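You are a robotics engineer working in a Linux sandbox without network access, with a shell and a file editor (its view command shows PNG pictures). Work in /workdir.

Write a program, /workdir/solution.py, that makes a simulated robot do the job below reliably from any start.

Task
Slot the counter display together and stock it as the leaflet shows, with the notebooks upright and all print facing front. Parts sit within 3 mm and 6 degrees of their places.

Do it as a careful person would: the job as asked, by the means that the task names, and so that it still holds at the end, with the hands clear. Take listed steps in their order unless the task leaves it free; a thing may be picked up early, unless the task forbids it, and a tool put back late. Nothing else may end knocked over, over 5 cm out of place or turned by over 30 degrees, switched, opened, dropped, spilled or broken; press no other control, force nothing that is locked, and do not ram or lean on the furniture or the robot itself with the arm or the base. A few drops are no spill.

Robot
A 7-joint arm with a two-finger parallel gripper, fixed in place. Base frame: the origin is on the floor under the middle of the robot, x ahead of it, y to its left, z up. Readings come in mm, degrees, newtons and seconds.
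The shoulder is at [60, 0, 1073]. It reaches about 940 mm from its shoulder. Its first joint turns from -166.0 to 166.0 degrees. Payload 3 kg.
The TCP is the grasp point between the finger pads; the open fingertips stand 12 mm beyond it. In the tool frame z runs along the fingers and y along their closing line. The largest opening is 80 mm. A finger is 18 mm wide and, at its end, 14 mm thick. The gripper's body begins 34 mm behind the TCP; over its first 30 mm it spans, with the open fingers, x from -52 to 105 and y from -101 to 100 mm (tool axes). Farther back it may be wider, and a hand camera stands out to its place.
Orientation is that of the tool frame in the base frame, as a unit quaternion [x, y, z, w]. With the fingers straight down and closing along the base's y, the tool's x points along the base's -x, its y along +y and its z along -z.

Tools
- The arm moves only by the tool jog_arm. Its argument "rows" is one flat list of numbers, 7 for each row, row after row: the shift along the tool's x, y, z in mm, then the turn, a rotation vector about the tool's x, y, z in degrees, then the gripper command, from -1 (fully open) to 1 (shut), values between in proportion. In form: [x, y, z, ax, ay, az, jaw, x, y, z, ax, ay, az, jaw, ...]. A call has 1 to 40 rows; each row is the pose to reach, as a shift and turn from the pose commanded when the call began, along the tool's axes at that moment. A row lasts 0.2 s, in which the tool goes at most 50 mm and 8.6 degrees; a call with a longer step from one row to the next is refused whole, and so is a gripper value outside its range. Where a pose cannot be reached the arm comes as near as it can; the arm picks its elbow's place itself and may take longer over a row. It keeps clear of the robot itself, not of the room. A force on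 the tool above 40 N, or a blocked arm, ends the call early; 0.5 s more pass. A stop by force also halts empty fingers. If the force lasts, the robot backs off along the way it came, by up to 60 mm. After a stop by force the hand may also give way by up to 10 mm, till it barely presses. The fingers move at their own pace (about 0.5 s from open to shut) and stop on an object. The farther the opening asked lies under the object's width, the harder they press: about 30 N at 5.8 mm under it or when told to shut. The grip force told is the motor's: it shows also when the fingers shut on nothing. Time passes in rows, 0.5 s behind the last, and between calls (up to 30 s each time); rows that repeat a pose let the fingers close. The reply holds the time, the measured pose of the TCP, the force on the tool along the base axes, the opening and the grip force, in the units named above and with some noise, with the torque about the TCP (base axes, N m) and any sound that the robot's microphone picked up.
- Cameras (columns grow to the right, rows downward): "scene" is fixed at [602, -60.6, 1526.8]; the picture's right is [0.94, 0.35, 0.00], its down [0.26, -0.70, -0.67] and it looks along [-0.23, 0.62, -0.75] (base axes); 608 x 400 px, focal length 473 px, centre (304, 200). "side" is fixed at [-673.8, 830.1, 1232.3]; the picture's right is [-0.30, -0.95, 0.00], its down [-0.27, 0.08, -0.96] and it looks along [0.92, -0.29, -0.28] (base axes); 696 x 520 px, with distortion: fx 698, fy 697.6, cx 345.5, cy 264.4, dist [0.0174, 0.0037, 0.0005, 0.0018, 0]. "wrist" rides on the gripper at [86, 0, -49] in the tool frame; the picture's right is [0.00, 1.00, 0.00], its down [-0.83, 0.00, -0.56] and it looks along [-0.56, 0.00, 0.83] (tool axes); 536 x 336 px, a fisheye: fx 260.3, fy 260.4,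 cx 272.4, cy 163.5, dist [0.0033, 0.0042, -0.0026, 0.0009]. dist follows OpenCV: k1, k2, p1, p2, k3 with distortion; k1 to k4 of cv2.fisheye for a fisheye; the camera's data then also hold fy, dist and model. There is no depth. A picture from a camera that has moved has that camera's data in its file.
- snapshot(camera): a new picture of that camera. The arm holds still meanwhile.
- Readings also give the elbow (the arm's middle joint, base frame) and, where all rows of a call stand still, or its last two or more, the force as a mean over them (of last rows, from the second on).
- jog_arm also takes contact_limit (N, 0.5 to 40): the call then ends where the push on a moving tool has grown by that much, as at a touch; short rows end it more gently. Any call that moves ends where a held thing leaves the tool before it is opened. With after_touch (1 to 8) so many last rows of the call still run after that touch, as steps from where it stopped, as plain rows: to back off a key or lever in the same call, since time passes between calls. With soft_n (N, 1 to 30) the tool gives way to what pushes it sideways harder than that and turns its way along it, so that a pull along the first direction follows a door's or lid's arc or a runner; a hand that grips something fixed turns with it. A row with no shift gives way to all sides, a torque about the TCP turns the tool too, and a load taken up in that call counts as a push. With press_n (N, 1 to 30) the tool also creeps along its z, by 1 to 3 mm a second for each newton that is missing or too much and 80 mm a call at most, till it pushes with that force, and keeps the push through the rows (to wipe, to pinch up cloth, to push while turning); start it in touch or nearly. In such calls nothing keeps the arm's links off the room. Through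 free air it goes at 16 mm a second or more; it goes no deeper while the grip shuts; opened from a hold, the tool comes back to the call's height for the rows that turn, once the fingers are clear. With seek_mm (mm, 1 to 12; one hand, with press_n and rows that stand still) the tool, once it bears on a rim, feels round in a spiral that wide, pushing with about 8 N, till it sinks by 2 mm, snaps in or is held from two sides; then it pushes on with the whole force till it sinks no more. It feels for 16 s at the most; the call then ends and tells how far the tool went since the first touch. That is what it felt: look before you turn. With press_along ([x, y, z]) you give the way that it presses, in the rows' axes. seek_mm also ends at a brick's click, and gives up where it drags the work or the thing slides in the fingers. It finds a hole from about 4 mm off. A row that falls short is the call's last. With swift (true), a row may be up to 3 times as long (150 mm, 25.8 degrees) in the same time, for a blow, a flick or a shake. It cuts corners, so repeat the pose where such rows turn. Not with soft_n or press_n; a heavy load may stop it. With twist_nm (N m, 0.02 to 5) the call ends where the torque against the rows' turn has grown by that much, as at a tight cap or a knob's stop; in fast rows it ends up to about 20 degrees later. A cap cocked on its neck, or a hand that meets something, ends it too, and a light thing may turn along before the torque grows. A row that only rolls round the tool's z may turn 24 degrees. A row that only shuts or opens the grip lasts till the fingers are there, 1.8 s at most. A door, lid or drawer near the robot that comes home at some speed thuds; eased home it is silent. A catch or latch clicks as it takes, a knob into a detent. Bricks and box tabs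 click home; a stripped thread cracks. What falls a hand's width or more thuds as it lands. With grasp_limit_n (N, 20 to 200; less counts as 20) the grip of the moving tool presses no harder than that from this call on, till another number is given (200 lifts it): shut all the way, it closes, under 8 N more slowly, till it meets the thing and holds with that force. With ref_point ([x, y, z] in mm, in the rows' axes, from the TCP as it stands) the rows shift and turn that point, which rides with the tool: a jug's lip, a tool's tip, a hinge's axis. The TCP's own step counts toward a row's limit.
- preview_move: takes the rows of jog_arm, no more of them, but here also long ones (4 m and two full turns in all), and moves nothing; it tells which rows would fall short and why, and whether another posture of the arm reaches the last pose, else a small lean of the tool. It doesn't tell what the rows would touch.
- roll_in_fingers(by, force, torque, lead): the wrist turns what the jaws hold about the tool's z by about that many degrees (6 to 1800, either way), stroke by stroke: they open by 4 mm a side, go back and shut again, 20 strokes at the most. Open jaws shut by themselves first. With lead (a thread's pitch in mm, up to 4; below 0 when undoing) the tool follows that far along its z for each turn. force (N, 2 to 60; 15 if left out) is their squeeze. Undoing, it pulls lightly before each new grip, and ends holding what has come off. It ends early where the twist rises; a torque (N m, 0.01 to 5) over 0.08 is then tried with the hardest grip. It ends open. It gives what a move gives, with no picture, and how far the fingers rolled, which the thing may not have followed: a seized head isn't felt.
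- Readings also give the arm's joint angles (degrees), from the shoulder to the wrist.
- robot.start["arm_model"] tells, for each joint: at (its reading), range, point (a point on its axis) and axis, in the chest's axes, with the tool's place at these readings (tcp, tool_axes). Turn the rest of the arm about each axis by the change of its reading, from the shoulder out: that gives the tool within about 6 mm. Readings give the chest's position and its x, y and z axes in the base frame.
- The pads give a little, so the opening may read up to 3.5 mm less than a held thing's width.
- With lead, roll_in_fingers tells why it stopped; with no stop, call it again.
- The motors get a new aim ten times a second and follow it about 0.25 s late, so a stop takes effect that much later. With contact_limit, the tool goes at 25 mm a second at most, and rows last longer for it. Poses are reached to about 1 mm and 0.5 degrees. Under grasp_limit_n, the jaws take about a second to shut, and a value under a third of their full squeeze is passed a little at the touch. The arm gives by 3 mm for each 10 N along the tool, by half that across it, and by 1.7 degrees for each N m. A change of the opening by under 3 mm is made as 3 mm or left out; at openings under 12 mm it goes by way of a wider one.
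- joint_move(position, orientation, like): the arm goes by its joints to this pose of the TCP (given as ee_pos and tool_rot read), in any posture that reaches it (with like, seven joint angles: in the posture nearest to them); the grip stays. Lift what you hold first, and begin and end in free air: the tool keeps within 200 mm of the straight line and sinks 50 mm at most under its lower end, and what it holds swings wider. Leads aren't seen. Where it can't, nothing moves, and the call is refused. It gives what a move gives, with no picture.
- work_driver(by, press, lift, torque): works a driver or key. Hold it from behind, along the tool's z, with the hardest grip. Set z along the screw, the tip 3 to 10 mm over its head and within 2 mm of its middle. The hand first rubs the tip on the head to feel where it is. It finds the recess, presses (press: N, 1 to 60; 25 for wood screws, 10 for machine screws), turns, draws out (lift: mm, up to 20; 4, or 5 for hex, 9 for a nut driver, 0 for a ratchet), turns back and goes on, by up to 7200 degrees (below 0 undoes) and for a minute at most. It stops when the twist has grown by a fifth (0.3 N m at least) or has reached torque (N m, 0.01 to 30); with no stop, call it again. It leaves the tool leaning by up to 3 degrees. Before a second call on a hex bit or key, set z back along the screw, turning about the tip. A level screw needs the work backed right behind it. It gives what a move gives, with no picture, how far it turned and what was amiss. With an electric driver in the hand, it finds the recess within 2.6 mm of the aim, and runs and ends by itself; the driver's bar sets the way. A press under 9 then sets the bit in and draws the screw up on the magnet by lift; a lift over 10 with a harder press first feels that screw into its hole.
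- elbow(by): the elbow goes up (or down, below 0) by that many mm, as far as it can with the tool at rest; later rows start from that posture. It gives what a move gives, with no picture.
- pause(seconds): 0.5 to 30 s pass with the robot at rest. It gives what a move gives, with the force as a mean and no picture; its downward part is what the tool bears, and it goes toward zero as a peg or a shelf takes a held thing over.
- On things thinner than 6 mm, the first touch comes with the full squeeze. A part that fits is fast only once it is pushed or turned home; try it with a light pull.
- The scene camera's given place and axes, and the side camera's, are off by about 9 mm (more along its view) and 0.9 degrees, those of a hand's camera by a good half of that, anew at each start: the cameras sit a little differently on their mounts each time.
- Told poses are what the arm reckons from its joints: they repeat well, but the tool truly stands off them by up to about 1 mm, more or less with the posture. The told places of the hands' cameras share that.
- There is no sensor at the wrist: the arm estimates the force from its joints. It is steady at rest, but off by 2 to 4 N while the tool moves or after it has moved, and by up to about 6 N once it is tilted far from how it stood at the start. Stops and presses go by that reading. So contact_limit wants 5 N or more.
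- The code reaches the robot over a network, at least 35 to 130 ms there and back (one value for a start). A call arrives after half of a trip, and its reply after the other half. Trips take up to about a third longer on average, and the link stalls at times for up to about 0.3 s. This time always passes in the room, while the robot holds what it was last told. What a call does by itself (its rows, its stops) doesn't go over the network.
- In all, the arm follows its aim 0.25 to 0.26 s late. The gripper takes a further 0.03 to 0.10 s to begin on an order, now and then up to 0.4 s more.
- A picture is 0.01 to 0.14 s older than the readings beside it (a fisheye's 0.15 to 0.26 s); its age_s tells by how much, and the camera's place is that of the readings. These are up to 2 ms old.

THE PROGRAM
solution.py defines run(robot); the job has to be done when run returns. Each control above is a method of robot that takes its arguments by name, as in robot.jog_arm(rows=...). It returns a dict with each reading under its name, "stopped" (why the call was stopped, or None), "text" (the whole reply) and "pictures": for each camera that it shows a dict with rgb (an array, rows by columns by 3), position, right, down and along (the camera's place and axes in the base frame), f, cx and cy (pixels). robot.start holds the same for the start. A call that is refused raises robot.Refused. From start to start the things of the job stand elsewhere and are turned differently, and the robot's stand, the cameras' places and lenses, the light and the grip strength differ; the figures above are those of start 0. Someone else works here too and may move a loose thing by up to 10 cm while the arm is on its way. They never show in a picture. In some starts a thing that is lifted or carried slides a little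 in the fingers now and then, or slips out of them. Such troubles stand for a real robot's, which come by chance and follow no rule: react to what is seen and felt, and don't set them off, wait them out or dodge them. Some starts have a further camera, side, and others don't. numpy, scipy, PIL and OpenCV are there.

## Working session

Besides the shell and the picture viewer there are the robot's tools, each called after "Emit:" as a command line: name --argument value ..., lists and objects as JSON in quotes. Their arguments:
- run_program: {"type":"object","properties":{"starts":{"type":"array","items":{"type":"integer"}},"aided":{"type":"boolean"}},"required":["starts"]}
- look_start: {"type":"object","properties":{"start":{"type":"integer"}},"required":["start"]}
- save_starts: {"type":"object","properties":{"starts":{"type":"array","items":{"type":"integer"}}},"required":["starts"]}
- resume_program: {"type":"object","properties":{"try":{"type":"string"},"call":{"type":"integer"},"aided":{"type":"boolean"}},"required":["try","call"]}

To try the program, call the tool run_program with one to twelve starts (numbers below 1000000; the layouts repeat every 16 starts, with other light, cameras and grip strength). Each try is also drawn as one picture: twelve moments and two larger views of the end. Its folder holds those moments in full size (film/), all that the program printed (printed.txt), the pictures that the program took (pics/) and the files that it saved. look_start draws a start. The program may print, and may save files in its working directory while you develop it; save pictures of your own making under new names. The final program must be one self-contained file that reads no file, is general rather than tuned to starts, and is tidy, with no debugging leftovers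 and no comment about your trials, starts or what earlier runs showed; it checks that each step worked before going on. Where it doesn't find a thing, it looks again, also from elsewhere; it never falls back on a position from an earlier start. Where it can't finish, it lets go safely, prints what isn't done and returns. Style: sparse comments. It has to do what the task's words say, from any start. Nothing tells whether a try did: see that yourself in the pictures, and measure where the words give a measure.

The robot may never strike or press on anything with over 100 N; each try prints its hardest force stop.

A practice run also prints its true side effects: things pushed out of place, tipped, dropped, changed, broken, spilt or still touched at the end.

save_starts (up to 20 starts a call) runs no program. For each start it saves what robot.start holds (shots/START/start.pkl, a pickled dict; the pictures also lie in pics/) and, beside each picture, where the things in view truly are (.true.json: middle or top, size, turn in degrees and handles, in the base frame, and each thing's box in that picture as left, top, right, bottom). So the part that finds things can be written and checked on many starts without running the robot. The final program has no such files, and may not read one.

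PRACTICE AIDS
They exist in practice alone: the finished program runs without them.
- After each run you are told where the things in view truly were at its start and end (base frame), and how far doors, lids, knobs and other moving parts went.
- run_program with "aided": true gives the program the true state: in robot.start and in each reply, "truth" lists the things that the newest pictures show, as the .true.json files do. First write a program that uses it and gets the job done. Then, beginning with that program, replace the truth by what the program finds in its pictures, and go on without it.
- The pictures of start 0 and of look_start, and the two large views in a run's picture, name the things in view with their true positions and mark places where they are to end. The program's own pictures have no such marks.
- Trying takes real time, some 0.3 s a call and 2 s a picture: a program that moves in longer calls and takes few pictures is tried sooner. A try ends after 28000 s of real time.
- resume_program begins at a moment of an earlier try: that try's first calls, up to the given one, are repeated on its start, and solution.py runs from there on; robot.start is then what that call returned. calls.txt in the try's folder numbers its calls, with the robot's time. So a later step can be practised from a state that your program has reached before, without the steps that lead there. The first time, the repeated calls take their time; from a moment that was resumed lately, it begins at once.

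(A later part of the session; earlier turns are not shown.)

```bash
cd /workdir; cat dev/p2_vis.py; cat dev/p3_find.py
```

```text
# ---------------------------------------------------------------- seeing

class Lens:
    """The wrist camera's error on its mount, as a pose in the camera's frame."""

    def __init__(self):
        self.local, self.rest = np.eye(4), None


class View:
    """One picture of the wrist camera, with the pose of the hand that took it."""

    def __init__(self, picture, lens, hand, opening):
        self.image = picture["rgb"].astype(np.float32)
        self.lens, self.hand, self.opening = lens, hand, opening
        self.told = pose(picture["position"])
        u, _, vt = np.linalg.svd(np.array([picture["right"], picture["down"], picture["along"]], float).T)
        self.told[:3, :3] = u @ vt
        self.focal = np.array([picture["f"], picture.get("fy", picture["f"])])
        self.centre = np.array([picture["cx"], picture["cy"]])
        self.dist = picture["dist"]

    @property
    def camera(self):
        return self.told @ self.lens.local

    def project(self, points):
        q = carry(inverse(self.camera), points)
        r = np.hypot(q[..., 0], q[..., 1]) + 1e-9
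        angle = np.arctan2(r, q[..., 2])
        bent = angle * np.polyval(list(self.dist[::-1]) + [1], np.minimum(angle, 1.3) ** 2)
        return q[..., :2] * (bent / r)[..., None] * self.focal + self.centre

    def inside(self, uv, margin=4):
        height, width = self.image.shape[:2]
        in_circle = np.linalg.norm((uv - self.centre) / self.focal, axis=-1) < 1.02
        return in_circle & (uv > margin).all(-1) & (uv < (width - 1 - margin, height - 1 - margin)).all(-1)

    def sample(self, uv, image=None):
        uv = uv.astype(np.float32)
        return cv2.remap(self.image if image is None else image, uv[..., 0], uv[..., 1], cv2.INTER_LINEAR,
                         borderMode=cv2.BORDER_REPLICATE)


class Edges:
    """The edges that some bodies should show in a view, and the picture's profile across each.

    Offsets are in pixels, which are widened for what is closer than NEAR unless the hand holds it.
    """
    STEP, NEAR = 0.25, 140.0

    def __init__(self, scene, view, bodies, reach):
        self.view, self.bodies, self.hand = view, bodies, scene.hand
        scene.set_hand(view.hand, view.opening)
        eye, pixel = view.camera[:3, 3], 1 / view.focal[0]
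        near = np.array([1 if b.within(scene.hand) else self.NEAR for b in bodies])
        samples = [b.edge_points(eye, 4 * pixel, n) for b, n in zip(bodies, near)]
        self.owner = np.concatenate([np.full(len(p), k) for k, (p, _) in enumerate(samples)])
        self.local = np.vstack([p for p, _ in samples])
        tangent = np.vstack([t @ b.world[:3, :3].T for b, (_, t) in zip(bodies, samples)])
        points = self.points()
        across = np.cross(unit(points - eye), tangent)
        keep = np.flatnonzero(view.inside(view.project(points)) & (np.linalg.norm(across, axis=1) > 0.1))
        points, across, tangent = points[keep], unit(across[keep]), tangent[keep]

        distance, rays, known = np.linalg.norm(points - eye, axis=1), unit(points - eye), scene.known()
        scale = np.maximum(near[self.owner[keep]] / distance, 1)[:, None]
        seen = cast(known, eye, rays)[0] > distance - 0.5
        sides = (cast(known, eye, unit(rays + k * pixel * scale * across)) for k in (-0.9, 0.9))
        depths, _, materials, normals = zip(*sides)
        seen &= np.abs(np.array(depths) - distance).min(0) < 6 * pixel * scale[:, 0] * distance
        left, right = (PALETTE[m] * (0.78 + 0.22 * n[:, 2:].clip(-0.5, 1)) for m, n in zip(materials, normals))
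        crease = materials[0] == materials[1]
        change = np.where(crease[:, None], 0.2 * left * ((normals[0] * normals[1]).sum(1) < 0.6)[:, None], right - left)
        contrast = np.linalg.norm(change, axis=1) / ((left + right).mean(1) / 2 + 15)
        use = seen & (contrast > 0.2)
        self.owner, self.local = self.owner[keep[use]], self.local[keep[use]]
        points, across, tangent, change, contrast, crease, scale = (
            v[use] for v in (points, across, tangent, change, contrast, crease, scale))
        self.weight = np.minimum(contrast / 0.8, 1)

        self.uv = view.project(points)
        along = unit(view.project(points + 0.1 * tangent) - self.uv)
        normal = along[:, ::-1] * (-1, 1)
        normal *= np.sign(((view.project(points + 0.1 * across) - self.uv) * normal).sum(1))[:, None]
        self.normal, self.offsets = normal / scale, np.arange(-reach - 3, reach + 3.01, self.STEP)
        self.slope = self.strength = np.zeros((0, len(self.offsets)))
        if len(points):
            track = self.uv[:, None] + self.offsets[:, None] * (normal * scale)[:, None]
            profile = sum(view.sample(track + k * along[:, None]) for k in (-0.8, 0, 0.8)) / 3
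            gradient = gaussian_filter1d(profile, 0.6 / self.STEP, axis=1, order=1) / self.STEP
            level = gaussian_filter1d(profile.mean(2), 1.5 / self.STEP, axis=1) + 15
            self.slope = (gradient * unit(change)[:, None]).sum(2)
            self.slope[crease] = np.abs(self.slope[crease])
            agreement = (self.slope / (np.linalg.norm(gradient, axis=2) + 1e-3)).clip(0, 1)
            self.strength = (self.slope * agreement / level / contrast[:, None] / 0.2).clip(0, 1) * view.inside(track, 1)

    def points(self):
        self.hand.local, points = self.view.hand, np.zeros_like(self.local)
        for k, body in enumerate(self.bodies):
            points[self.owner == k] = carry(body.world, self.local[self.owner == k])
        return points

    def shifts(self):
        return ((self.view.project(self.points()) - self.uv) * self.normal).sum(1)

    def jacobian(self, thing, pivot):
        """Pixels across each edge for each mm and degree that a body, or the lens, moves in its frame."""
        points = self.points()
        if isinstance(thing, Lens):
            frame, follows = self.view.camera, -np.ones(len(points))
        else:
            frame, follows = thing.world @ pose(pivot), np.array([b.within(thing) for b in self.bodies])[self.owner]
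        here = self.view.project(points)
        slopes = np.stack([((self.view.project(points + 0.01 * axis) - here) * self.normal).sum(1) * 100
                           for axis in frame[:3, :3].T], 1)
        arms = carry(inverse(frame), points)
        return np.c_[slopes, np.radians(np.cross(arms, slopes))] * follows[:, None]

    def match(self, window):
        """The nearest fitting edge in the picture for each point: its offset and how sure it is."""
        slope, expected = self.slope, self.shifts()
        peak = np.zeros(slope.shape, bool)
        peak[:, 1:-1] = (slope[:, 1:-1] >= slope[:, :-2]) & (slope[:, 1:-1] > slope[:, 2:])
        away = (self.offsets - expected[:, None]) / window
        best = (peak * self.strength * np.exp(-away ** 2 / 2) * (np.abs(away) < 2)).argmax(1).clip(1, slope.shape[1] - 2)
        row = np.arange(len(best))
        a, b, c = (slope[row, best + k] for k in (-1, 0, 1))
        found = self.offsets[best] + self.STEP * (0.5 * (a - c) / np.minimum(a - 2 * b + c, -1e-6)).clip(-1, 1)
        sure = self.strength[row, best] * peak[row, best] * (np.abs(away[row, best]) < 2)
        return found, np.where(sure > 0.2, sure, 0)

    def support(self, body=None):
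        """The share of the expected edges that the picture shows where they should be."""
        found, sure = self.match(1.0)
        weight = self.weight * (1 if body is None else self.owner == self.bodies.index(body))
        good = (sure > 0.25) & (np.abs(found - self.shifts()) < 0.9)
        return (weight * good).sum() / (weight.sum() + 2)


def nudge(thing, step, pivot=(0, 0, 0)):
    thing.local = thing.local @ pose(pivot) @ pose(step[:3], step[3:]) @ pose(-np.asarray(pivot))


def search(scene, view, body, spans, pivot=(0, 0, 0), reach=24):
    """Moves a body to where its edges fit best, within spans of shift and turn."""
    edges = Edges(scene, view, scene.group(body), reach)
    if len(edges.uv) < 8:
        return
    pick = np.linspace(0, len(edges.uv) - 1, min(len(edges.uv), 500)).astype(int)
    jacobian = edges.jacobian(body, pivot)[pick]
    pixels = np.sqrt((jacobian ** 2).mean(0)) * spans
    axes = [np.linspace(-s, s, 2 * int(np.clip(np.ceil(n / 0.9), 1, 14)) + 1) if s else [0] for s, n in zip(spans, pixels)]
    steps = np.array(list(itertools.product(*axes)), np.float32)
    strength = gaussian_filter1d(edges.strength[pick], 0.5 / edges.STEP, axis=1) * edges.weight[pick, None]
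    strength[:, [0, -1]] = 0
    index = np.rint((steps @ jacobian.T.astype(np.float32) - edges.offsets[0]) / edges.STEP).astype(np.int32)
    score = strength[np.arange(len(pick)), index.clip(0, len(edges.offsets) - 1)].sum(1)
    score *= 1 - 0.04 * np.linalg.norm(steps / np.maximum(spans, 1e-6), axis=1)
    nudge(body, steps[score.argmax()], pivot)


def offset(thing, pivot=(0, 0, 0)):
    """How far a part is shifted at pivot, and turned, from its rest pose."""
    return twist(pose(-np.asarray(pivot)) @ inverse(thing.rest) @ thing.local @ pose(pivot))


def refine(scene, views, freedom, windows=(2.0, 1.0, 0.7), pivot=(0, 0, 0), also=()):
    """Fits poses to the edges in the views. freedom gives each thing's likely error in shift and turn."""
    things = list(freedom)
    bodies = [b for b in scene.known() if any(b.within(t) for t in things)] + list(also)
    sigma = np.maximum(np.concatenate([freedom[t] for t in things]), 1e-3)
    total = np.concatenate([np.zeros(6) if t.rest is None else offset(t, pivot) for t in things])
    for window in windows:
        sets = [Edges(scene, view, bodies, 2 * window + 1) for view in views]
        jacobian = np.vstack([np.hstack([e.jacobian(t, pivot) for t in things]) for e in sets])
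        matches = [e.match(window) for e in sets]
        gap = np.concatenate([found for found, _ in matches])
        weight = np.concatenate([sure * e.weight for (_, sure), e in zip(matches, sets)])
        step = np.zeros(len(sigma))
        for _ in range(6):
            w = weight / (1 + ((gap - jacobian @ step) / (0.5 * window)) ** 2) / 0.6 ** 2
            normal = jacobian.T @ (jacobian * w[:, None]) + np.diag(sigma ** -2)
            step = np.linalg.solve(normal, jacobian.T @ (w * gap) - total / sigma ** 2)
        total += step
        for thing, part in zip(things, step.reshape(-1, 6)):
            nudge(thing, part, pivot)
    return sets


TONE = np.array([[1, 1, 1], [3, 0, -3], [-1.5, 3, -1.5]], np.float32) / 3
KINDS = {"edge": "holder", "face": "holder", "post": "holder", "pages": "plinth", "slot": "plinth"}
CELL = 6.0
MOUNT = (4, 4, 7, 0.6, 0.6, 0.6)


def tones(view):
    """Log brightness and two log colour ratios of each pixel, taken against the table's, and how washed out it is."""
    image = cv2.GaussianBlur(view.image, (0, 0), 0.8)
    logs = np.log(image + 8) @ TONE.T
    ring = np.array([[polar(a, r, TABLE) for r in range(380, 900, 15)] for a in range(0, 360, 2)])
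    uv = view.project(ring)
    ground = view.sample(uv, logs)[view.inside(uv)]
    table = np.median(ground[ground[:, 1] <= np.quantile(ground[:, 1], 0.25)], 0)
    for _ in range(3):
        table = np.median(ground[(np.abs(ground - table) <= (0.6, 0.07, 0.07)).all(1)], 0)
    return logs - table, ((image.mean(2) - 230) / 15).clip(0, 1)


def likenesses(view):
    """For each kind of surface, how much each pixel looks like it, from 0 to 1."""
    tone, washed = tones(view)
    likes = {}
    for kind in ("table", "plinth", "holder", "orange", "green", "blue", "red", "black"):
        centre = TONE @ np.log((np.array(COLOURS[kind]) + 8) / (np.array(COLOURS["table"]) + 8))
        darker, lighter = {"table": (-0.6, 0.3), "holder": (-0.2, 0.7), "plinth": (-0.2, 0.1)}.get(kind, (-0.5, 0))
        away, hue = tone - centre, centre * (0, 1, 1)
        away -= away[..., :1].clip(darker, lighter) * (1, 0.1 * (kind == "table"), 0)
        away -= (away @ hue / (hue @ hue + 1e-6)).clip(-0.1, 0.3)[..., None] * hue
        spread = np.array([0.35, 0.07, 0.05]) + np.array([0, 0.1, 0.1]) * np.linalg.norm(hue)
        likes[kind] = np.exp(-0.5 * ((away / spread) ** 2).sum(-1)) * (1 - washed) + washed * (kind == "plinth")
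    total = sum(likes.values()) + 0.1
    likes = {kind: (1.1 * like / total).astype(np.float32) for kind, like in likes.items()}
    busy = cv2.blur(np.abs(tone[..., 0] - cv2.blur(tone[..., 0], (7, 7))), (21, 21))
    likes["paper"] = (1.3 * cv2.blur(likes["plinth"], (5, 5)) * (busy / 0.06).clip(0, 1)).astype(np.float32)
    return likes


def unhidden(scene, view, base):
    """A mask of the pixels where base could show."""
    scene.set_hand(view.hand, view.opening)
    covered = np.zeros(view.image.shape[:2], np.uint8)
    for body in (b for b in scene.known() if b.within(scene.hand) or (base is scene.leaflet and b is not base)):
        for solid in body.solids:
            outline = cv2.convexHull(view.project(carry(body.world, solid.corners)).astype(np.int32))
            cv2.fillConvexPoly(covered, outline, 1)
    return 1 - cv2.dilate(covered, np.ones((9, 9), np.uint8)).astype(np.float32)


def template(scene, base, eye):
    """Points on a standing thing and on the table round it, with what each should look like from eye."""
    bodies = scene.group(base)
    lo, hi = base.corners.min(0) - 10, base.corners.max(0) + 10
    ring = [(x, y, 0) for x in np.linspace(lo[0], hi[0], 25) for y in (lo[1], hi[1])]
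    ring += [(x, y, 0) for y in np.linspace(lo[1], hi[1], 25) for x in (lo[0], hi[0])]
    if base is scene.leaflet:
        ring = [p for p in ring if p[1] < 100]
    points = np.vstack([carry(b.world, b.skin) for b in bodies] + [carry(base.world, ring)])
    if base is scene.leaflet:
        points = points[points[:, 2] < TABLE + 130]
    distance = np.linalg.norm(points - eye, axis=1)
    depth, _, material, _ = cast(bodies, eye, unit(points - eye))
    kinds = np.array([KINDS.get(m, m) for m in MATERIALS])[material]
    seen = np.abs(depth - distance) < 1
    seen[:-len(ring)] &= kinds[:-len(ring)] != "table"
    local, entries = carry(inverse(base.world), points), []
    for kind in np.unique(kinds[seen]):
        mine = local[seen & (kinds == kind)]
        count = min(len(mine), 60 if kind == "table" else int(4 * np.sqrt(len(mine))))
        entries += [(kind, p) for p in mine[np.random.default_rng(0).permutation(len(mine))[:count]]]
    return entries


def candidates(scene, views, base, entries, centre, span, count):
    """The best few places and headings on the table for a template."""
    half, margin = int(span / CELL), int(270 / CELL)
    ticks = np.arange(-half - margin, half + margin + 1) * CELL
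    grid = np.stack(np.meshgrid(centre[0] + ticks, centre[1] + ticks, indexing="ij"), -1)
    likes, masks = [likenesses(v) for v in views], [unhidden(scene, v, base) for v in views]

    @functools.cache
    def projected(level):
        points = np.dstack([grid, np.full(grid.shape[:2], TABLE + level)])
        return [(uv, v.inside(uv) * v.sample(uv, mask)) for v, mask in zip(views, masks) for uv in [v.project(points)]]

    @functools.cache
    def chart(kind, level):
        levels = (0, 24) if kind == "table" else (level,)  # a thing hides the table behind its foot
        total = sum(np.max([v.sample(projected(z)[k][0], likes[k][kind]) for z in levels], 0) * projected(level)[k][1]
                    for k, v in enumerate(views))
        return ((total + 0.03) / (sum(seen for _, seen in projected(level)) + 0.1)).astype(np.float32)

    places = np.array([p for _, p in entries])
    _, groups, counts = np.unique([kind for kind, _ in entries], return_inverse=True, return_counts=True)
    yaws, size = np.arange(0, 360, 5), 2 * half + 1
    score = np.zeros((len(yaws), size, size), np.float32)
    for layer, yaw in zip(score, yaws):
        cells = np.rint(carry(standing(0, 0, 0, yaw), places)[:, :2] / CELL).astype(int) + margin
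        sums = np.zeros((len(counts), size, size), np.float32)
        for (kind, p), group, (i, j) in zip(entries, groups, cells):
            sums[group] += chart(kind, round(p[2] / 12) * 12)[i:i + size, j:j + size]
        layer += np.exp(np.average(np.log(sums / counts[:, None, None] + 0.1), 0, counts)) - 0.1
        if base is scene.leaflet:  # it is set up to be read from the robot's side
            layer *= np.abs(wrap(bearing(grid[margin:-margin, margin:-margin].transpose(2, 0, 1)) - yaw - 90)) < 45
    found = []
    for _ in range(count):
        k, i, j = np.unravel_index(score.argmax(), score.shape)
        found.append((score[k, i, j], standing(*grid[i + margin, j + margin], TABLE, yaws[k])))
        score[(k + np.arange(-2, 3)) % len(yaws), max(i - 3, 0):i + 4, max(j - 3, 0):j + 4] = 0
    return found


def find(scene, views, base, calibrated=True):
    """Searches the views for a thing that stands on the table; tells whether it was found."""
    before, lens = base.local, views[0].lens
    if before is None:
        base.local = standing(0, 0, TABLE)
        eye = np.array([0, 0 if base is scene.plinth else -300 if base is scene.leaflet else -150, TABLE + 420])
        centre, span = np.mean([v.hand[:2, 3] for v in views], 0), 620
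    else:
        eye, centre, span = views[-1].camera[:3, 3], before[:2, 3], 170
    mount, results = lens.local, []
    for colour_score, guess in candidates(scene, views, base, template(scene, base, eye), centre, span, 8):
        base.local = guess
        view = min(views, key=lambda v: np.linalg.norm(v.project(guess[:3, 3] + (0, 0, 30)) - v.centre))
        search(scene, view, base, (14, 14, 0, 0, 0, 6))
        freedom = {base: (10, 10, 0, 0, 0, 5)} | ({} if calibrated else {lens: MOUNT})
        edges, = refine(scene, [view], freedom, (3, 2, 1))
        results.append((edges.support(), colour_score, base.local))
        lens.local = mount
    support, colour_score, best = max(results, key=lambda r: r[0] + r[1])
    note("find", base.name, [r[:2] for r in results])  #D
    found = support > 0.5 and colour_score > 0.4
    base.local = best if found else before
    return found
```

```bash
cd /workdir; cat dev/build.py dev/hooks.txt dev/x1.txt dev/lib.py dev/show.py dev/summ.py dev/all8.sh dev/t8.py; ls runs | tail -30
```

```text
import sys,os,re
D=os.path.dirname(os.path.abspath(__file__))
s=''.join(open(D+'/'+f).read() for f in sorted(os.listdir(D)) if re.match(r'p\d_.*\.py$',f))
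if sys.argv[1:]==['final']:
    s=''.join(l for l in s.splitlines(True) if not l.rstrip().endswith('#D'))
else:
    s+=open(D+'/hooks.txt').read()
    for f in sys.argv[1:]: s+='\n'+open(D+'/'+f).read()
compile(s,'solution.py','exec')
open('/workdir/solution.py','w').write(s); print(len(s.splitlines()),'lines')


# ================================================================ dev hooks
import pickle, time


def fmt(a):
    if isinstance(a, str) or a is None: return str(a)
    if isinstance(a, (float, np.floating)): return '%.2f' % a
    if isinstance(a, (list, tuple, np.ndarray)): return '[' + ' '.join(fmt(x) for x in a) + ']'
    return str(a)


NOTES, SHOTS, STATE = [], [], {}
LOUD = ("=====", "trouble", "slide", "end", "stop!")


def note(*a):
    line = ' '.join(map(fmt, a))
    NOTES.append(line)
    if a[0] in LOUD and a[0] != "=====": print(STATE.get('part', ''), line)
    if a[0] == "=====": STATE['part'] = a[1]


TRUE_NAMES = {"plinth": "display plinth", "header": "header sign"}


def truth_check(job, truth):
    T = truth['things'] if isinstance(truth, dict) else truth
    out = []
    for b in job.scene.known():
        name = TRUE_NAMES.get(b.name, "display notebook" if "notebook" in b.name else b.name)
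        mine = [t for t in T if t['name'] == name]
        if not mine or b.name == "leaflet" or b.parent is job.scene.hand and job.scene.hand.local is None: continue
        mid = (b.corners.min(0) + b.corners.max(0)) / 2
        if "notebook" in b.name: mid[0] = 0
        c = carry(b.world, mid)
        t = min(mine, key=lambda t: np.linalg.norm(t['centre'] - c))
        d = (t['centre'] - c) @ b.world[:3, :3]
        if len(mine) < (4 if "notebook" in name else 2 if "side" in name else 1) and np.linalg.norm(d) > 40: continue
        key = id(b)
        if np.linalg.norm(d - STATE.get(key, 0)) > 2.5:
            STATE[key] = d
            out.append('%s off %s tilt %s' % (b.name, fmt(d.round(1)), t.get('tilt')))
    if out: note("TRUTH", len(SHOTS) - 1, '; '.join(out))


class Spy:
    def __init__(self, robot):
        self._r, self.start, self.Refused, self.n = robot, robot.start, robot.Refused, 0

    def __getattr__(self, name):
        f = getattr(self._r, name)

        def call(**k):
            r = f(**k)
            self.n += 1
            self.last = r
            if 'heard' in r['text']: note("heard", self.n, [l for l in r['text'].split('\n') if 'heard' in l])
            return r
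        return call


_look, _run = Arm.look, run


def look(self):
    view = _look(self)
    job, r = STATE['job'], self.robot.last
    job.scene.set_hand(view.hand, view.opening)
    bodies = job.scene.bases + job.scene.parts + [job.scene.hand]
    pic = dict(r['pictures']['wrist'])
    pic['rgb'] = cv2.imencode('.png', pic['rgb'])[1]
    SHOTS.append(dict(pic=pic, hand=view.hand, opening=view.opening, lens=self.lens.local, truth=r.get('truth'), call=self.robot.n,
                      state=[(bodies.index(b.parent) if b.parent else None, b.local, b.rest) for b in bodies], reading={k: v for k, v in self.reading.items() if k not in ('pictures', 'truth', 'text')}))
    note("look", len(SHOTS) - 1, "call", self.robot.n, "t", self.reading['t'], view.hand[:3, 3])
    if r.get('truth') and STATE.get('part'): truth_check(job, r['truth'])
    return view


Arm.look = look


def run(robot):
    job = STATE['job'] = Job(Spy(robot))
    t = time.time()
    try:
        job.run()
    finally:
        note("end", job.robot.n, "calls", len(SHOTS), "pictures", job.arm.reading['t'], "s; real", time.time() - t, "cpu", time.process_time())
        open('notes.txt', 'w').write('\n'.join(NOTES) + '\n')
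        pickle.dump(SHOTS, open('shots.pkl', 'wb'))
def x_run(self):
    self.survey()
    arm, step = self.arm, self.steps[0]
    step.grasps = [grasp(8, 88, s) for s in (1, -1)]
    gaps, hold, seat = self.choose(step)
    self.check_hold = lambda view: None
    self.pick(step.part, hold)
    part, base = step.part, step.base
    hover = (0, 0, 26)
    self.approach(base, seat @ pose(hover) @ inverse(part.local))
    def state(tag):
        t = twist(inverse(frame) @ arm.pose @ part.local)
        note("X", tag, t, arm.reading["wrist_force"], arm.reading["t"], (arm.reading["stopped"] or "")[:40])
        return t
    sy = 1  # the leading face is the outer one
    for a, b in ((0, 12), (4, 12), (8, 8)):
        for off in ((0, 0.8, 0), (0, -0.8, 0), (1, 0.5, 0.5), (-1, -0.5, -0.5), (-1, 0.5, -0.5)):
            view = arm.look()
            before = base.local
            self.track(view, base, 5)
            note("X =====", (a, b), off, "plinth moved", twist(inverse(before) @ base.local)[[0, 1, 5]])
            frame = base.world @ seat
            wrong = frame @ standing(off[0], off[1], 0, off[2])
            toe = np.array([23.5, 2 * sy, 0])
            def at(x, y, z, ka, kb):
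                return wrong @ pose(toe + (x, y, 14 + z), (-sy * b * kb, 0, 0)) @ pose(turn=(0, a * ka, 0)) @ pose(-toe) @ inverse(part.local)
            def line(*keys, n=None):
                return [at(*(np.array(p) + (np.array(q) - p) * k / m)) for p, (q, m) in zip([keys[0]] + [q for q, _ in keys[1:]], keys[1:]) for k in range(1, m + 1)]
            x0, x1 = (-2, 1.3) if a else (0, 0)
            arm.move(at(x0, -2 * sy, 4, 1, 1), step=8)
            arm.follow(line((x0, -2 * sy, 4, 1, 1), ((x0, -2 * sy, -1.5, 1, 1), 5)), contact_limit=8)
            state("toe")
            arm.follow(line((x0, -2 * sy, -1.5, 1, 1), ((x1, 2 * sy, -2, 1, 1), 4), ((x1, 2 * sy, -4, 1, 0), 6), ((x1 / 2, 1.5 * sy, -5, 0, 0), 5), ((0, 0, -7, 0, 0), 2)), contact_limit=12)
            state("upright")
            here = arm.pose
            arm.follow([shifted(here, z=-1.5 * k) for k in range(1, 12)], contact_limit=6)
            t = state("down")
            if t[2] < 4:
                arm.grip(13)
                self.track(arm.look(), base, 5) if False else None
                frame = base.world @ seat
                arm.move(frame @ hold, step=4)
                arm.grip(0)
                taken = twist(inverse(hold) @ inverse(frame) @ arm.pose) * IN_PLANE
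                part.put(self.scene.hand, inverse(hold @ pose(taken[:3], taken[3:])))
            arm.move(shifted(arm.pose, z=26 - twist(inverse(frame) @ arm.pose @ part.local)[2]), step=6)
    arm.look()


Job.run = x_run
import pickle,os,sys,time
D=os.path.dirname(os.path.abspath(__file__))
for f in sorted(os.listdir(D)):
    if f[0]=='p' and f[1].isdigit() and f.endswith('.py'): exec(compile(open(D+'/'+f).read(),f,'exec'))
np.set_printoptions(precision=2,suppress=True,linewidth=200)
def load(d): return pickle.load(open('/workdir/runs/'+d+'/log.pkl','rb'))
def things(l):
    T=l['truth']; return T['things'] if isinstance(T,dict) else T
def hand_of(l):
    m=np.eye(4); m[:3,:3]=Rotation.from_quat(l['q']).as_matrix(); m[:3,3]=l['p']; return m
def set_truth(sc,T):
    for t in T:
        c=t['centre']; P=standing(c[0],c[1],TABLE,t['yaw'])
        if t['name']=='display plinth': sc.plinth.local=P
        if t['name']=='divider': sc.book_holder.local=P@standing(0,35,0)
        if t['name']=='medium cross board': sc.board_holder.local=P@standing(0,35,0)
def draw(view,e,sc=3,crop=None,found=True):
    im=cv2.resize(view.image.astype(np.uint8)[...,::-1],None,fx=sc,fy=sc,interpolation=cv2.INTER_CUBIC)
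    if e is not None:
        f,s=e.match(1.0); sh=e.shifts()
        for uv,n,a,b,c in zip(e.uv,e.normal,f,s,sh):
            p=(uv+n*c+.5)*sc-.5
            col=(0,255,0) if b>.25 and abs(a-c)<.9 else (0,0,255)
            cv2.circle(im,(int(p[0]*16),int(p[1]*16)),16,col,-1,cv2.LINE_AA,4)
    im=im[::-1,::-1]
    if crop: im=im[crop[1]*sc:crop[3]*sc,crop[0]*sc:crop[2]*sc]
    return np.ascontiguousarray(im)
def montage(ims,cols,name='/workdir/tmp/a.png'):
    h=max(i.shape[0] for i in ims); w=max(i.shape[1] for i in ims)
    ims=[np.pad(i,((0,h-i.shape[0]),(0,w-i.shape[1]),(0,0))) for i in ims]
    while len(ims)%cols: ims.append(ims[0]*0)
    cv2.imwrite(name,np.vstack([np.hstack(ims[i:i+cols]) for i in range(0,len(ims),cols)]))
def unproject(v,uv):
    q=(uv-v.centre)/v.focal; r=np.linalg.norm(q,axis=1)+1e-9; a=r.copy()
    for _ in range(4): a=r/np.polyval(list(v.dist[::-1])+[1],a**2)
    return np.c_[q/r[:,None]*np.sin(a)[:,None],np.cos(a)]@v.camera[:3,:3].T
RUNS=[d for d in sorted(os.listdir('/workdir/runs')) if d[:3] in('006','007') and os.path.exists('/workdir/runs/'+d+'/log.pkl')]
DEBUG=True
def fmt(a):
    if isinstance(a,str) or a is None: return str(a)
    if isinstance(a,(float,np.floating)): return '%.2f'%a
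    if isinstance(a,(list,tuple,np.ndarray)): return '['+' '.join(fmt(x) for x in a)+']'
    return str(a)
def note(*a):
    if DEBUG: print(*map(fmt,a))
_S={}
def shots(run):
    import glob
    if run not in _S: _S[run]=pickle.load(open(glob.glob('/workdir/runs/'+run+'*/shots.pkl')[0] if '_' not in run else '/workdir/runs/'+run+'/shots.pkl','rb'))
    return _S[run]
def replay(run,i,sc=None,lens=None):
    s=shots(run)[i]; sc=sc or Scene(); L=lens or Lens(); L.local=s['lens'].copy()
    pic=dict(s['pic']); pic['rgb']=cv2.imdecode(pic['rgb'],1)
    B=sc.bases+sc.parts+[sc.hand]
    for b,(p,l,*r) in zip(B,s['state']): b.parent=None if p is None else B[p]; b.local=l; b.rest=r[0] if r else b.rest
    v=View(pic,L,s['hand'],s['opening']); v.truth=s['truth']; sc.set_hand(v.hand,v.opening)
    return sc,v
def true_off(sc,v,b):
    T=v.truth['things'] if isinstance(v.truth,dict) else v.truth
    name={"plinth":"display plinth","header":"header sign"}.get(b.name,"display notebook" if "notebook" in b.name else b.name)
    mine=[t for t in T if t['name']==name]
    if not mine: return np.full(3,np.nan)
    mid=(b.corners.min(0)+b.corners.max(0))/2
    if 'notebook' in b.name: mid[0]=0
    c=carry(b.world,mid); t=min(mine,key=lambda t:np.linalg.norm(t['centre']-c))
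    return t['centre']-c
class J0(Job):
    def __init__(s,sc): s.scene=sc
# show.py RUN i[,i..] [raw] : pictures with the model's edges
from lib import *
import lib; lib.DEBUG=False
run=sys.argv[1]; ims=[]; ii=[int(i) for i in sys.argv[2].split(',')]; k=3 if len(ii)==1 else 2 if len(ii)<5 else 1
for i in ii:
    sc,v=replay(run,i)
    if 'fit' in sys.argv:
        b=min([b for b in sc.bases[:3] if b.local is not None],key=lambda b:np.linalg.norm(b.world[:2,3]-v.hand[:2,3])); refine(sc,[v],{b:FLAT})
    e=None if 'raw' in sys.argv else Edges(sc,v,[b for b in sc.known() if b is not sc.hand],3)
    im=draw(v,e,k); cv2.putText(im,str(i),(5,20),0,.7,(0,255,255),2); ims.append(im)
montage(ims,1 if len(ii)==1 else 2 if len(ii)<5 else 3)
# summ.py RUNPREFIX : per part, the probes that it took
import sys,re,glob
for d in sorted(glob.glob('/workdir/runs/%s*'%sys.argv[1])):
    o=d.split('_start')[1].ljust(5)
    for l in open(d+'/notes.txt'):
        b=[[float(x) for x in s.split()] for s in re.findall(r'\[([-0-9. ]*)\]',l)]
        w=l.split()[0]
        if w=='=====': o+=' |'+l.split()[1][:3]
        if w=='toe': o+=' t%.0f'%b[1][2]
        if w=='stepped': o+=' s%.0f'%b[0][2]
        if w=='insert': o+=' %.0f'%b[1][2]
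        if w=='slide': o+=' SLID'+l.split()[1]
        if w=='trouble': o+=' !'+l[8:50].strip()+'!'
        if w=='drag' and 'holder' in l or w=='drag' and 'plinth' in l: o+=' D'
        if w=='end': o+='  T'+l.split()[5]
    print(o)
export OMP_NUM_THREADS=1 OPENBLAS_NUM_THREADS=1
(timeout 560 python t8.py 0 1 2 3 4 5 6 7 > /tmp/a.txt 2>&1 &  timeout 560 python t8.py 8 9 10 11 12 13 14 15 > /tmp/b.txt 2>&1; wait); cat /tmp/a.txt /tmp/b.txt
# offline feasibility of the plan on the sixteen layouts (no leaflet)
from lib import *
import json,lib
class R: pass
def plan(J):
    sc=J.scene; out=[]; mr=J.make_room
    def drag(h,g): out.append('DRAG:%s%d'%(h.name[:4],np.linalg.norm((g-h.local)[:3,3]))); J.dragged.setdefault(h,h.local); h.local=g
    def transfer(st):
        h,=mr(J.choose,st); k=[i for i,g in enumerate(st.grasps) if g is h][0]; gap=J.choose(st)[0]
        if k or gap<2 : out.append('%s#%d(%d)'%(st.part.name[:4],k,gap))
        st.part.put(st.base,st.seat)
    def draw_out(st):
        h,g=mr(J.choose_pull,st); out.append('pull%d'%g[0,3]); st.part.put(st.part.parent,g)
    J.drag,J.transfer,J.draw_out=drag,transfer,draw_out; J.is_seated=lambda s:True; J.retry=lambda f,*a:f(*a)
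    for st in J.steps:
        try: J.install(st)
        except Trouble as e: out.append('!!'+str(e)); st.part.put(st.base,st.seat); J.done.append(st.part)
    J.put_holders_back()
    return ' '.join(out)
def job(s):
    r=R(); r.start=pickle.load(open(f'/workdir/shots/{s}/start.pkl','rb'))
    J=Job(r); sc=J.scene
    for c in r.start['pictures']: set_truth(sc,json.load(open(f'/workdir/shots/{s}/pics/000_{c}.true.json'))['things'])
    sc.header.local=sc.header.local@pose(turn=(1,0,0))
    return J
lib.DEBUG=False
if __name__=='__main__':
  for s in map(int,sys.argv[1:]):
    t=time.time(); print(s,plan(job(s)),'%.0fs'%(time.time()-t),flush=True)
010_start1
010_start5
011_start1005
011_start16
011_start18
011_start19
011_start20
011_start22
011_start23
011_start24
011_start27
011_start28
011_start30
011_start41
012_start19
012_start20
012_start22
013_start18
013_start20
013_start22
014_start10
014_start1005
014_start16
014_start18
014_start24
014_start28
014_start30
014_start35
014_start38
014_start41
```

```bash
cd /workdir; python dev/summ.py 014; echo; python dev/summ.py 011; ls runs/014_start10; grep -n -E "toe|hover|stop|part|taken|track|TRUTH" runs/014_start10/notes.txt | head -60
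```

```text
10    |sid t14 t14 t14 t14 t14 t14 t14 !the side board does not go in! |sid t7 1 t14 t14 t14 t14 t14 t14 t14 !the side board does not go in! |sid t8 2 t14 t14 t14 t14 t14 t14 t14 !the side board does not go in! |sid t8 0 t13 t13 t14 t14 t13 t13 t14 !the side board does not go in! |sid t9 1 t14 t14 t14 t14 t13 t14 t14 !the side board does not go in! |sid t9 -1 t13 t13 t14 t14 t13 t14 t14 !the side board does not go in!  T813.50
1005  |sid t13 t14 t14 t14 t5 -1 !not seated! |sid t14 t14 t14 t4 -0 |low s35 0 |med s59 1 |tal D !moved? board holder! !the board holder is not where it was! |tal 1 |div 0 |gre -0 |red -0 |blu 1 |bla SLID20.58 !the black notebook has slid in the fingers! |bla t9 -4 SLID20.93 !the black notebook has slid in the fingers! |bla t9 -4 SLID21.60 !the black notebook has slid in the fingers! |bla t9 -4 !no clear way to the plinth! |bla t9 -0 SLID20.16 !the black notebook has slid in the fingers! |bla t9 -4 !no clear way to the plinth!  T1139.70
16    |sid t4 0 |sid SLID31.08 !the side board has slid in the fingers! |sid t16 t9 -0 t14 t14 t14 t13 t13 t13 t13 !the side board does not go in! |sid t9 -1 t13 t14 t14 t13 t13 t13 t12 !the side board does not go in! |sid t8 -2 t15 t14 t14 t14 t14 t14 t14 !the side board does not go in! |sid t9 0 t14 t14 t13 t13 t13 t13 t12 !the side board does not go in! |sid t9 -1 t14 t14 t14 t14 t14 t13 t14 !the side board does not go in!  T902.50
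18    |sid t14 t13 t14 t14 t13 t14 t13 !the side board does not go in! |sid t10 0 t14 t13 t14 t14 t13 t14 t13 !the side board does not go in! |sid t8 -0 t18 t18 t18 t18 t18 t19 t18 !the side board does not go in! |sid t7 4 4 4 4 4 4 4 t14 t13 t13 t13 t12 t13 t12 !the side board does not go in! |sid t9 -1 t14 t14 t14 t14 t13 t13 t13 !the side board does not go in! |sid t9 -1 t14 t13 t13 t14 t13 t13 t13 !the side board does not go in!  T810.60
24    |sid !the side board has slipped out of the fing!  T61.20
28    |sid t13 t14 t14 t15 t14 t15 t15 !the side board does not go in! |sid t6 1 t13 t14 t14 t14 t5 -0 !not seated! |sid D t14 t14 t14 t14 t14 t14 t14 !the side board does not go in! |sid t9 0 t14 t13 t14 t13 t14 t13 t14 !the side board does not go in! |sid t9 -1 t4 1 |low s35 1 |med s88 4 |tal D 2 |div 0 |gre 21 21 21 21 21 21 21 21 21 21 21 21 21 21 21 !the green notebook does not go in! |gre SLID20.47 t9 1 -0 |red 0 |blu -1 |bla 0 |hea 1  T1424.30
30    |sid t7 0 |sid t14 t14 t14 t14 t6 1 |low s35 -0 |med s60 19 20 -0 |tal D !moved? plinth! 1 |div 0 |gre 0 |red -0 |blu 0 |bla 0 |hea 0 !not seated! D  T775.50
35    |sid t4 0 |sid t14 t15 t15 t15 t14 t14 t15 !the side board does not go in! |sid t6 3 t14 t14 t14 t14 t14 t14 t14 !the side board does not go in! |sid t8 2 t14 t13 t14 t14 t14 t14 t14 !the side board does not go in! |sid t9 -0 t14 t4 0 |low s35 0 |med s59 20 20 0 |tal D !out of reach! |tal !out of reach! |tal !out of reach! |tal !out of reach! |tal !out of reach! |tal !out of reach!  T786.30
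38    |sid t14 t14 t14 t14 t14 t14 t14 !the side board does not go in! |sid t9 0 t15 t14 t15 t15 t15 t14 t14 !the side board does not go in! |sid t16 t16 t16 t9 1 t13 t14 t14 t13 t13 t13 t13 !the side board does not go in! |sid t9 -0 t14 t15 t15 t15 t15 t15 t15 !the side board does not go in! |sid t8 3 t12 t12 t13 t13 t12 t13 t13 !the side board does not go in! |sid t9 -1 t14 t14 t14 t14 t13 t14 t14 !the side board does not go in!  T891.50
41    |sid t7 0 |sid t6 0 |low s35 -0 |med s60 0 |tal D 1 |div !the divider has slipped out of the fingers!  T415.00

1005  |sid !stopped in row 10: the held thing left the! !the side board has left the fingers!  T60.80
16    |sid 26 12 12 12 12 11 11 11 12 11 11 11 11 11 11 11 11 25 25 11 11 11 11 11 11 11 10 10 10 10 10 10 10 10 10 23 23 9 9 9 9 9 8 8 8 8 8 8 8 7 7 7 7 !the side board does not go in! !stopped in row 15: the held thing left the! !the side board has left the fingers!  T222.90
18    |sid -0 |sid 14 14 14 13 13 13 11 13 13 9 13 7 12 12 11 11 11 11 5 !not seated! |low 0 |med 20 20 20 19 19 17 17 17 16 16 16 16 16 15 15 14 14 14 13 13 13 13 12 12 12 12 10 11 9 8 8 8 7 5 !not seated! |tal D 16 16 -0 85 81 85 13 8 7 8 7 7 7 7 7 7 7 7 7 7 7 7 7 6 6 7 6 6 6 !not seated! |div !the plinth is not where it was! !the plinth is not where it was! !the plinth is not where it was! !the plinth is not where it was!  T568.80
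19    |sid SLID[[0.84 SLID[[0.69 SLID[[0.78 1 |sid SLID[[0.59 SLID[[0.51 15 14 15 15 15 1 |low SLID[[0.55 41 40 39 2 |med SLID[[0.47 80 23 23 22 1 |tal D SLID[[0.92 3 SLID[[0.28 2 |div SLID[[0.74 18 18 18 18 18 18 18 18 18 18 18 18 18 18 18 18 18 18 17 18 18 18 18 18 18 18 17 17 17 17 17 17 17 17 17 1 |gre SLID[[0.46 0 |red D -0 |blu -0 |bla SLID[[0.46 1 |hea D 1 !not seated! D D  T818.70
20    |sid 0 |sid 0 |low SLID[[0.67 44 -0 |med SLID[[0.68 69 20 2 |tal 15 15 15 15 16 -0 SLID[[0.70 SLID[[0.61 1 |div -0 |gre SLID[[0.60 1 |red 0 |blu -0 |bla -0 |hea 0  T533.20
22    |sid 14 14 0 |sid SLID[[0.82 0 |low 37 24 15 0 |med 86 86 86 0 |tal 16 0 0 |div 0 |gre 0 |red 0 |blu 1 |bla -0 |hea D SLID[[0.56 15 15 14 14 14 14 14 14 -0 !not seated! D  T615.60
23    |sid 14 14 14 14 1 |sid SLID[[0.87 0 |low 37 36 2 |med 79 78 32 22 -1 |tal 17 16 0 -1 |div SLID[[0.82 1 |gre 0 |red -0 |blu -0 |bla -0 |hea 14 0 !not seated!  T559.00
24    |sid -0 |sid -0 |low SLID[[0.72 0 |med SLID[[0.71 !stopped in row 5: the held thing left the! !the medium cross board has left the finger!  T192.00
27    |sid 14 -1 |sid 14 14 14 14 14 -0 |low -0 |med 79 35 29 31 1 !not seated! |tal 0 20 20 0 |div SLID[[0.80 0 |gre -0 |red D 0 |blu -0 |bla -0 |hea D 1 D  T636.10
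28    |sid -1 |sid D !stopped in row 4: the force on the tool pa! 34 39 34 39 39 39 39 35 39 35 39 39 39 34 39 39 39 39 39 39 39 34 34 39 39 39 39 39 39 34 39 35 39 39 34 39 39 39 39 35 39 35 39 39 39 40 35 34 39 39 39 39 34 35 39 !the side board does not go in! 39 34 39 34 38 38 35 34 35 38 34 35 38 38 38 38 38 38 38 38 38 38 36 38 38 38 38 38 35 38 37 38 38 SLID[[0.58 25 26 26 24 26 26 26 26 24 25 26 26 26 26 26 26 !the side board does not go in! SLID[[0.63 25 19 25 19 19 25 25 18 19 18 19 19 24 25 25 25 25 SLID[[0.71 23 23 24 24 24 17 17 17 17 17 18 17 18 17 18 18 17 18 24 24 24 25 24 18 18 18 18 18 18 18 19 17 18 19 18 19 18 18 19 !the side board does not go in!  T603.80
30    |sid 13 14 13 13 13 -1 |sid 14 -0 |low 1 |med 64 64 18 1 |tal 16 16 16 16 16 16 16 16 16 16 16 16 16 16 15 16 16 15 15 15 15 15 -1 SLID[[0.18 SLID[[0.62 21 21 21 20 20 21 17 18 18 18 18 17 17 18 19 18 18 18 18 18 18 18 18 18 18 18 18 18 18 17 19 18 SLID[[0.75 0 |div 0 |gre -0 |red 0 |blu -0 |bla -0 |hea 14 0  T695.00
41    |sid 14 14 14 -1 |sid SLID[[0.89 !stopped in row 4: the held thing left the! !the side board has left the fingers!  T108.30
calls.txt
film
film.png
notes.txt
pics
printed.txt
shots.pkl
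solution.py
21:track book holder [1.03 0.15 0.17] 0.88 906 [0.79 0.54 0.35 0.92 0.88 0.96 0.90 0.97]
24:track book holder [-1.30 -0.05 -0.28] 0.90 1067 [0.81 0.92 0.34 0.98 0.97 0.59 0.78 0.00]
25:part [0.28 0.00 -0.04 -0.03 0.08 0.01]
26:taken [-0.41 -0.01 0.77 0.19 0.43 -0.01] 28.10 [38.10 13.90 -15.70 142.70 10.00 24.40 -134.00]
29:track plinth [0.05 -0.13 0.15] 0.95 461 [0.95]
32:track plinth [0.17 -0.38 -0.10] 0.95 581 [0.95]
33:hover [0.09 6.36 55.60 0.17 0.08 -0.28]
34:stop stopped in row 12: the force on the tool changed by as much as was asked; the commanded pose now lies on the row's line, as far along as the tool got [448.90 458.00 850.30] [0.30 -1.70 0.20]
35:toe [0 0] [-0.77 -0.45 14.17] [0.30 -1.70 0.20]
36:stop stopped in row 15: the force on the tool changed by as much as was asked; the commanded pose now lies on the row's line, as far along as the tool got [452.20 457.70 850.40] [0.80 -1.70 -0.60]
37:toe [1.20 0] [0.46 0.84 14.14] [0.80 -1.70 -0.60]
38:stop stopped in row 15: the force on the tool changed by as much as was asked; the commanded pose now lies on the row's line, as far along as the tool got [451.70 459.70 850.50] [0.00 -1.90 0.20]
39:toe [-1.20 0] [-1.41 0.28 14.12] [0.00 -1.90 0.20]
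40:stop stopped in row 17: the force on the tool changed by as much as was asked; the commanded pose now lies on the row's line, as far along as the tool got [453.60 459.30 850.90] [0.50 -1.50 -0.20]
41:toe [0 1] [0.07 0.32 14.36] [0.50 -1.50 -0.20]
42:stop stopped in row 11: the force on the tool changed by as much as was asked; the commanded pose now lies on the row's line, as far along as the tool got [448.30 456.90 850.10] [-1.20 -1.40 0.90]
43:toe [0 -1] [-0.62 -1.21 14.06] [-1.20 -1.40 0.90]
44:stop stopped in row 12: the force on the tool changed by as much as was asked; the commanded pose now lies on the row's line, as far along as the tool got [451.50 455.90 850.60] [0.00 -1.40 1.60]
45:toe [2.40 0.50] [1.82 0.25 14.43] [0.00 -1.40 1.60]
46:stop stopped in row 20: the force on the tool changed by as much as was asked; the commanded pose now lies on the row's line, as far along as the tool got [453.90 461.90 850.90] [-0.40 -2.10 1.80]
47:toe [-2.40 -0.50] [-2.79 -0.56 14.28] [-0.40 -2.10 1.80]
52:track book holder [0.25 -0.20 0.16] 0.92 1134 [0.85 0.74 0.91 0.97 0.92 0.87 0.00]
55:track book holder [0.11 -0.37 -0.03] 0.92 1048 [0.86 0.78 0.97 0.98 0.71 0.79 0.00]
56:hover [0.63 -6.27 58.25 -0.05 -0.14 0.16]
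57:toe [0 0] [-0.03 -1.88 6.90] [-1.00 -3.60 1.20]
58:stop stopped in row 10: the force on the tool changed by as much as was asked; the commanded pose now lies on the row's line, as far along as the tool got [499.60 168.10 837.30] [0.70 -2.50 3.40]
63:track book holder [0.54 -1.73 -0.03] 0.89 904 [0.76 0.56 0.37 0.93 0.92 0.92 0.94 0.95]
66:track book holder [-0.85 0.06 -0.12] 0.90 1071 [0.81 0.93 0.22 0.98 0.98 0.65 0.78 0.00]
67:part [-0.50 0.01 0.05 -0.23 -0.12 -0.01]
68:taken [0.08 0.71 -0.00 0.23 -0.09 0.02] 28.50 [28.30 13.30 -6.60 143.20 3.70 23.60 -129.20]
71:track plinth [1.44 0.86 0.07] 0.95 462 [0.95]
74:track plinth [0.23 -0.58 -0.07] 0.95 583 [0.95]
75:hover [0.61 6.55 55.87 0.23 0.05 -0.17]
76:stop stopped in row 10: the force on the tool changed by as much as was asked; the commanded pose now lies on the row's line, as far along as the tool got [445.70 456.00 849.20] [-0.50 -1.80 0.00]
77:toe [0 0] [0.08 -1.08 13.82] [-0.50 -1.80 0.00]
78:stop stopped in row 15: the force on the tool changed by as much as was asked; the commanded pose now lies on the row's line, as far along as the tool got [450.50 457.30 849.80] [0.80 -2.30 0.60]
79:toe [1.20 0] [0.35 -0.12 14.01] [0.80 -2.30 0.60]
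80:stop stopped in row 16: the force on the tool changed by as much as was asked; the commanded pose now lies on the row's line, as far along as the tool got [449.30 458.80 849.60] [0.10 -2.10 -0.60]
81:toe [-1.20 0] [-1.18 -0.75 13.76] [0.10 -2.10 -0.60]
82:stop stopped in row 16: the force on the tool changed by as much as was asked; the commanded pose now lies on the row's line, as far along as the tool got [451.00 458.40 849.80] [-0.20 -1.60 -0.60]
83:toe [0 1] [0.08 0.74 13.95] [-0.20 -1.60 -0.60]
84:stop stopped in row 10: the force on the tool changed by as much as was asked; the commanded pose now lies on the row's line, as far along as the tool got [444.40 455.80 849.00] [0.30 -1.30 -0.30]
85:toe [0 -1] [-0.79 -1.78 13.75] [0.30 -1.30 -0.30]
86:stop stopped in row 12: the force on the tool changed by as much as was asked; the commanded pose now lies on the row's line, as far along as the tool got [448.90 454.50 849.50] [0.90 -2.90 0.40]
87:toe [2.40 0.50] [2.44 -0.53 13.93] [0.90 -2.90 0.40]
88:stop stopped in row 11: the force on the tool changed by as much as was asked; the commanded pose now lies on the row's line, as far along as the tool got [445.80 458.30 849.40] [0.60 -1.70 -0.30]
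89:toe [-2.40 -0.50] [-2.80 -0.93 13.97] [0.60 -1.70 -0.30]
94:track book holder [0.04 0.05 0.09] 0.91 1137 [0.83 0.81 0.93 0.97 0.90 0.85 0.00]
97:track book holder [0.33 -0.13 -0.04] 0.89 1067 [0.84 0.79 0.96 0.97 0.74 0.65 0.00]
98:hover [0.52 -6.06 58.61 0.13 -0.05 -0.03]
99:toe [0 0] [0.78 -1.74 8.40] [-1.40 -3.10 0.90]
100:stop stopped in row 9: the force on the tool changed by as much as was asked; the commanded pose now lies on the row's line, as far along as the tool got [498.50 166.00 838.30] [-0.10 -2.20 1.80]
105:TRUTH 19 side board off [2.30 -1.40 -0.00] tilt 0
106:track book holder [0.18 -1.67 0.28] 0.88 894 [0.77 0.56 0.32 0.93 0.89 0.95 0.92 0.97]
109:track book holder [-0.46 -0.29 -0.01] 0.91 1067 [0.85 0.84 0.32 0.98 0.98 0.67 0.78 0.00]
110:part [-0.36 0.00 0.04 -0.08 -0.09 0.00]
111:taken [0.02 -0.75 0.24 -0.23 -0.36 0.29] 28.10 [23.70 12.90 -2.60 143.70 0.30 23.40 -127.30]
114:track plinth [2.46 0.53 0.17] 0.95 462 [0.95]
117:track plinth [0.00 -0.46 -0.09] 0.97 564 [0.97]
118:hover [1.90 5.90 56.05 -0.09 -0.15 -0.17]
```

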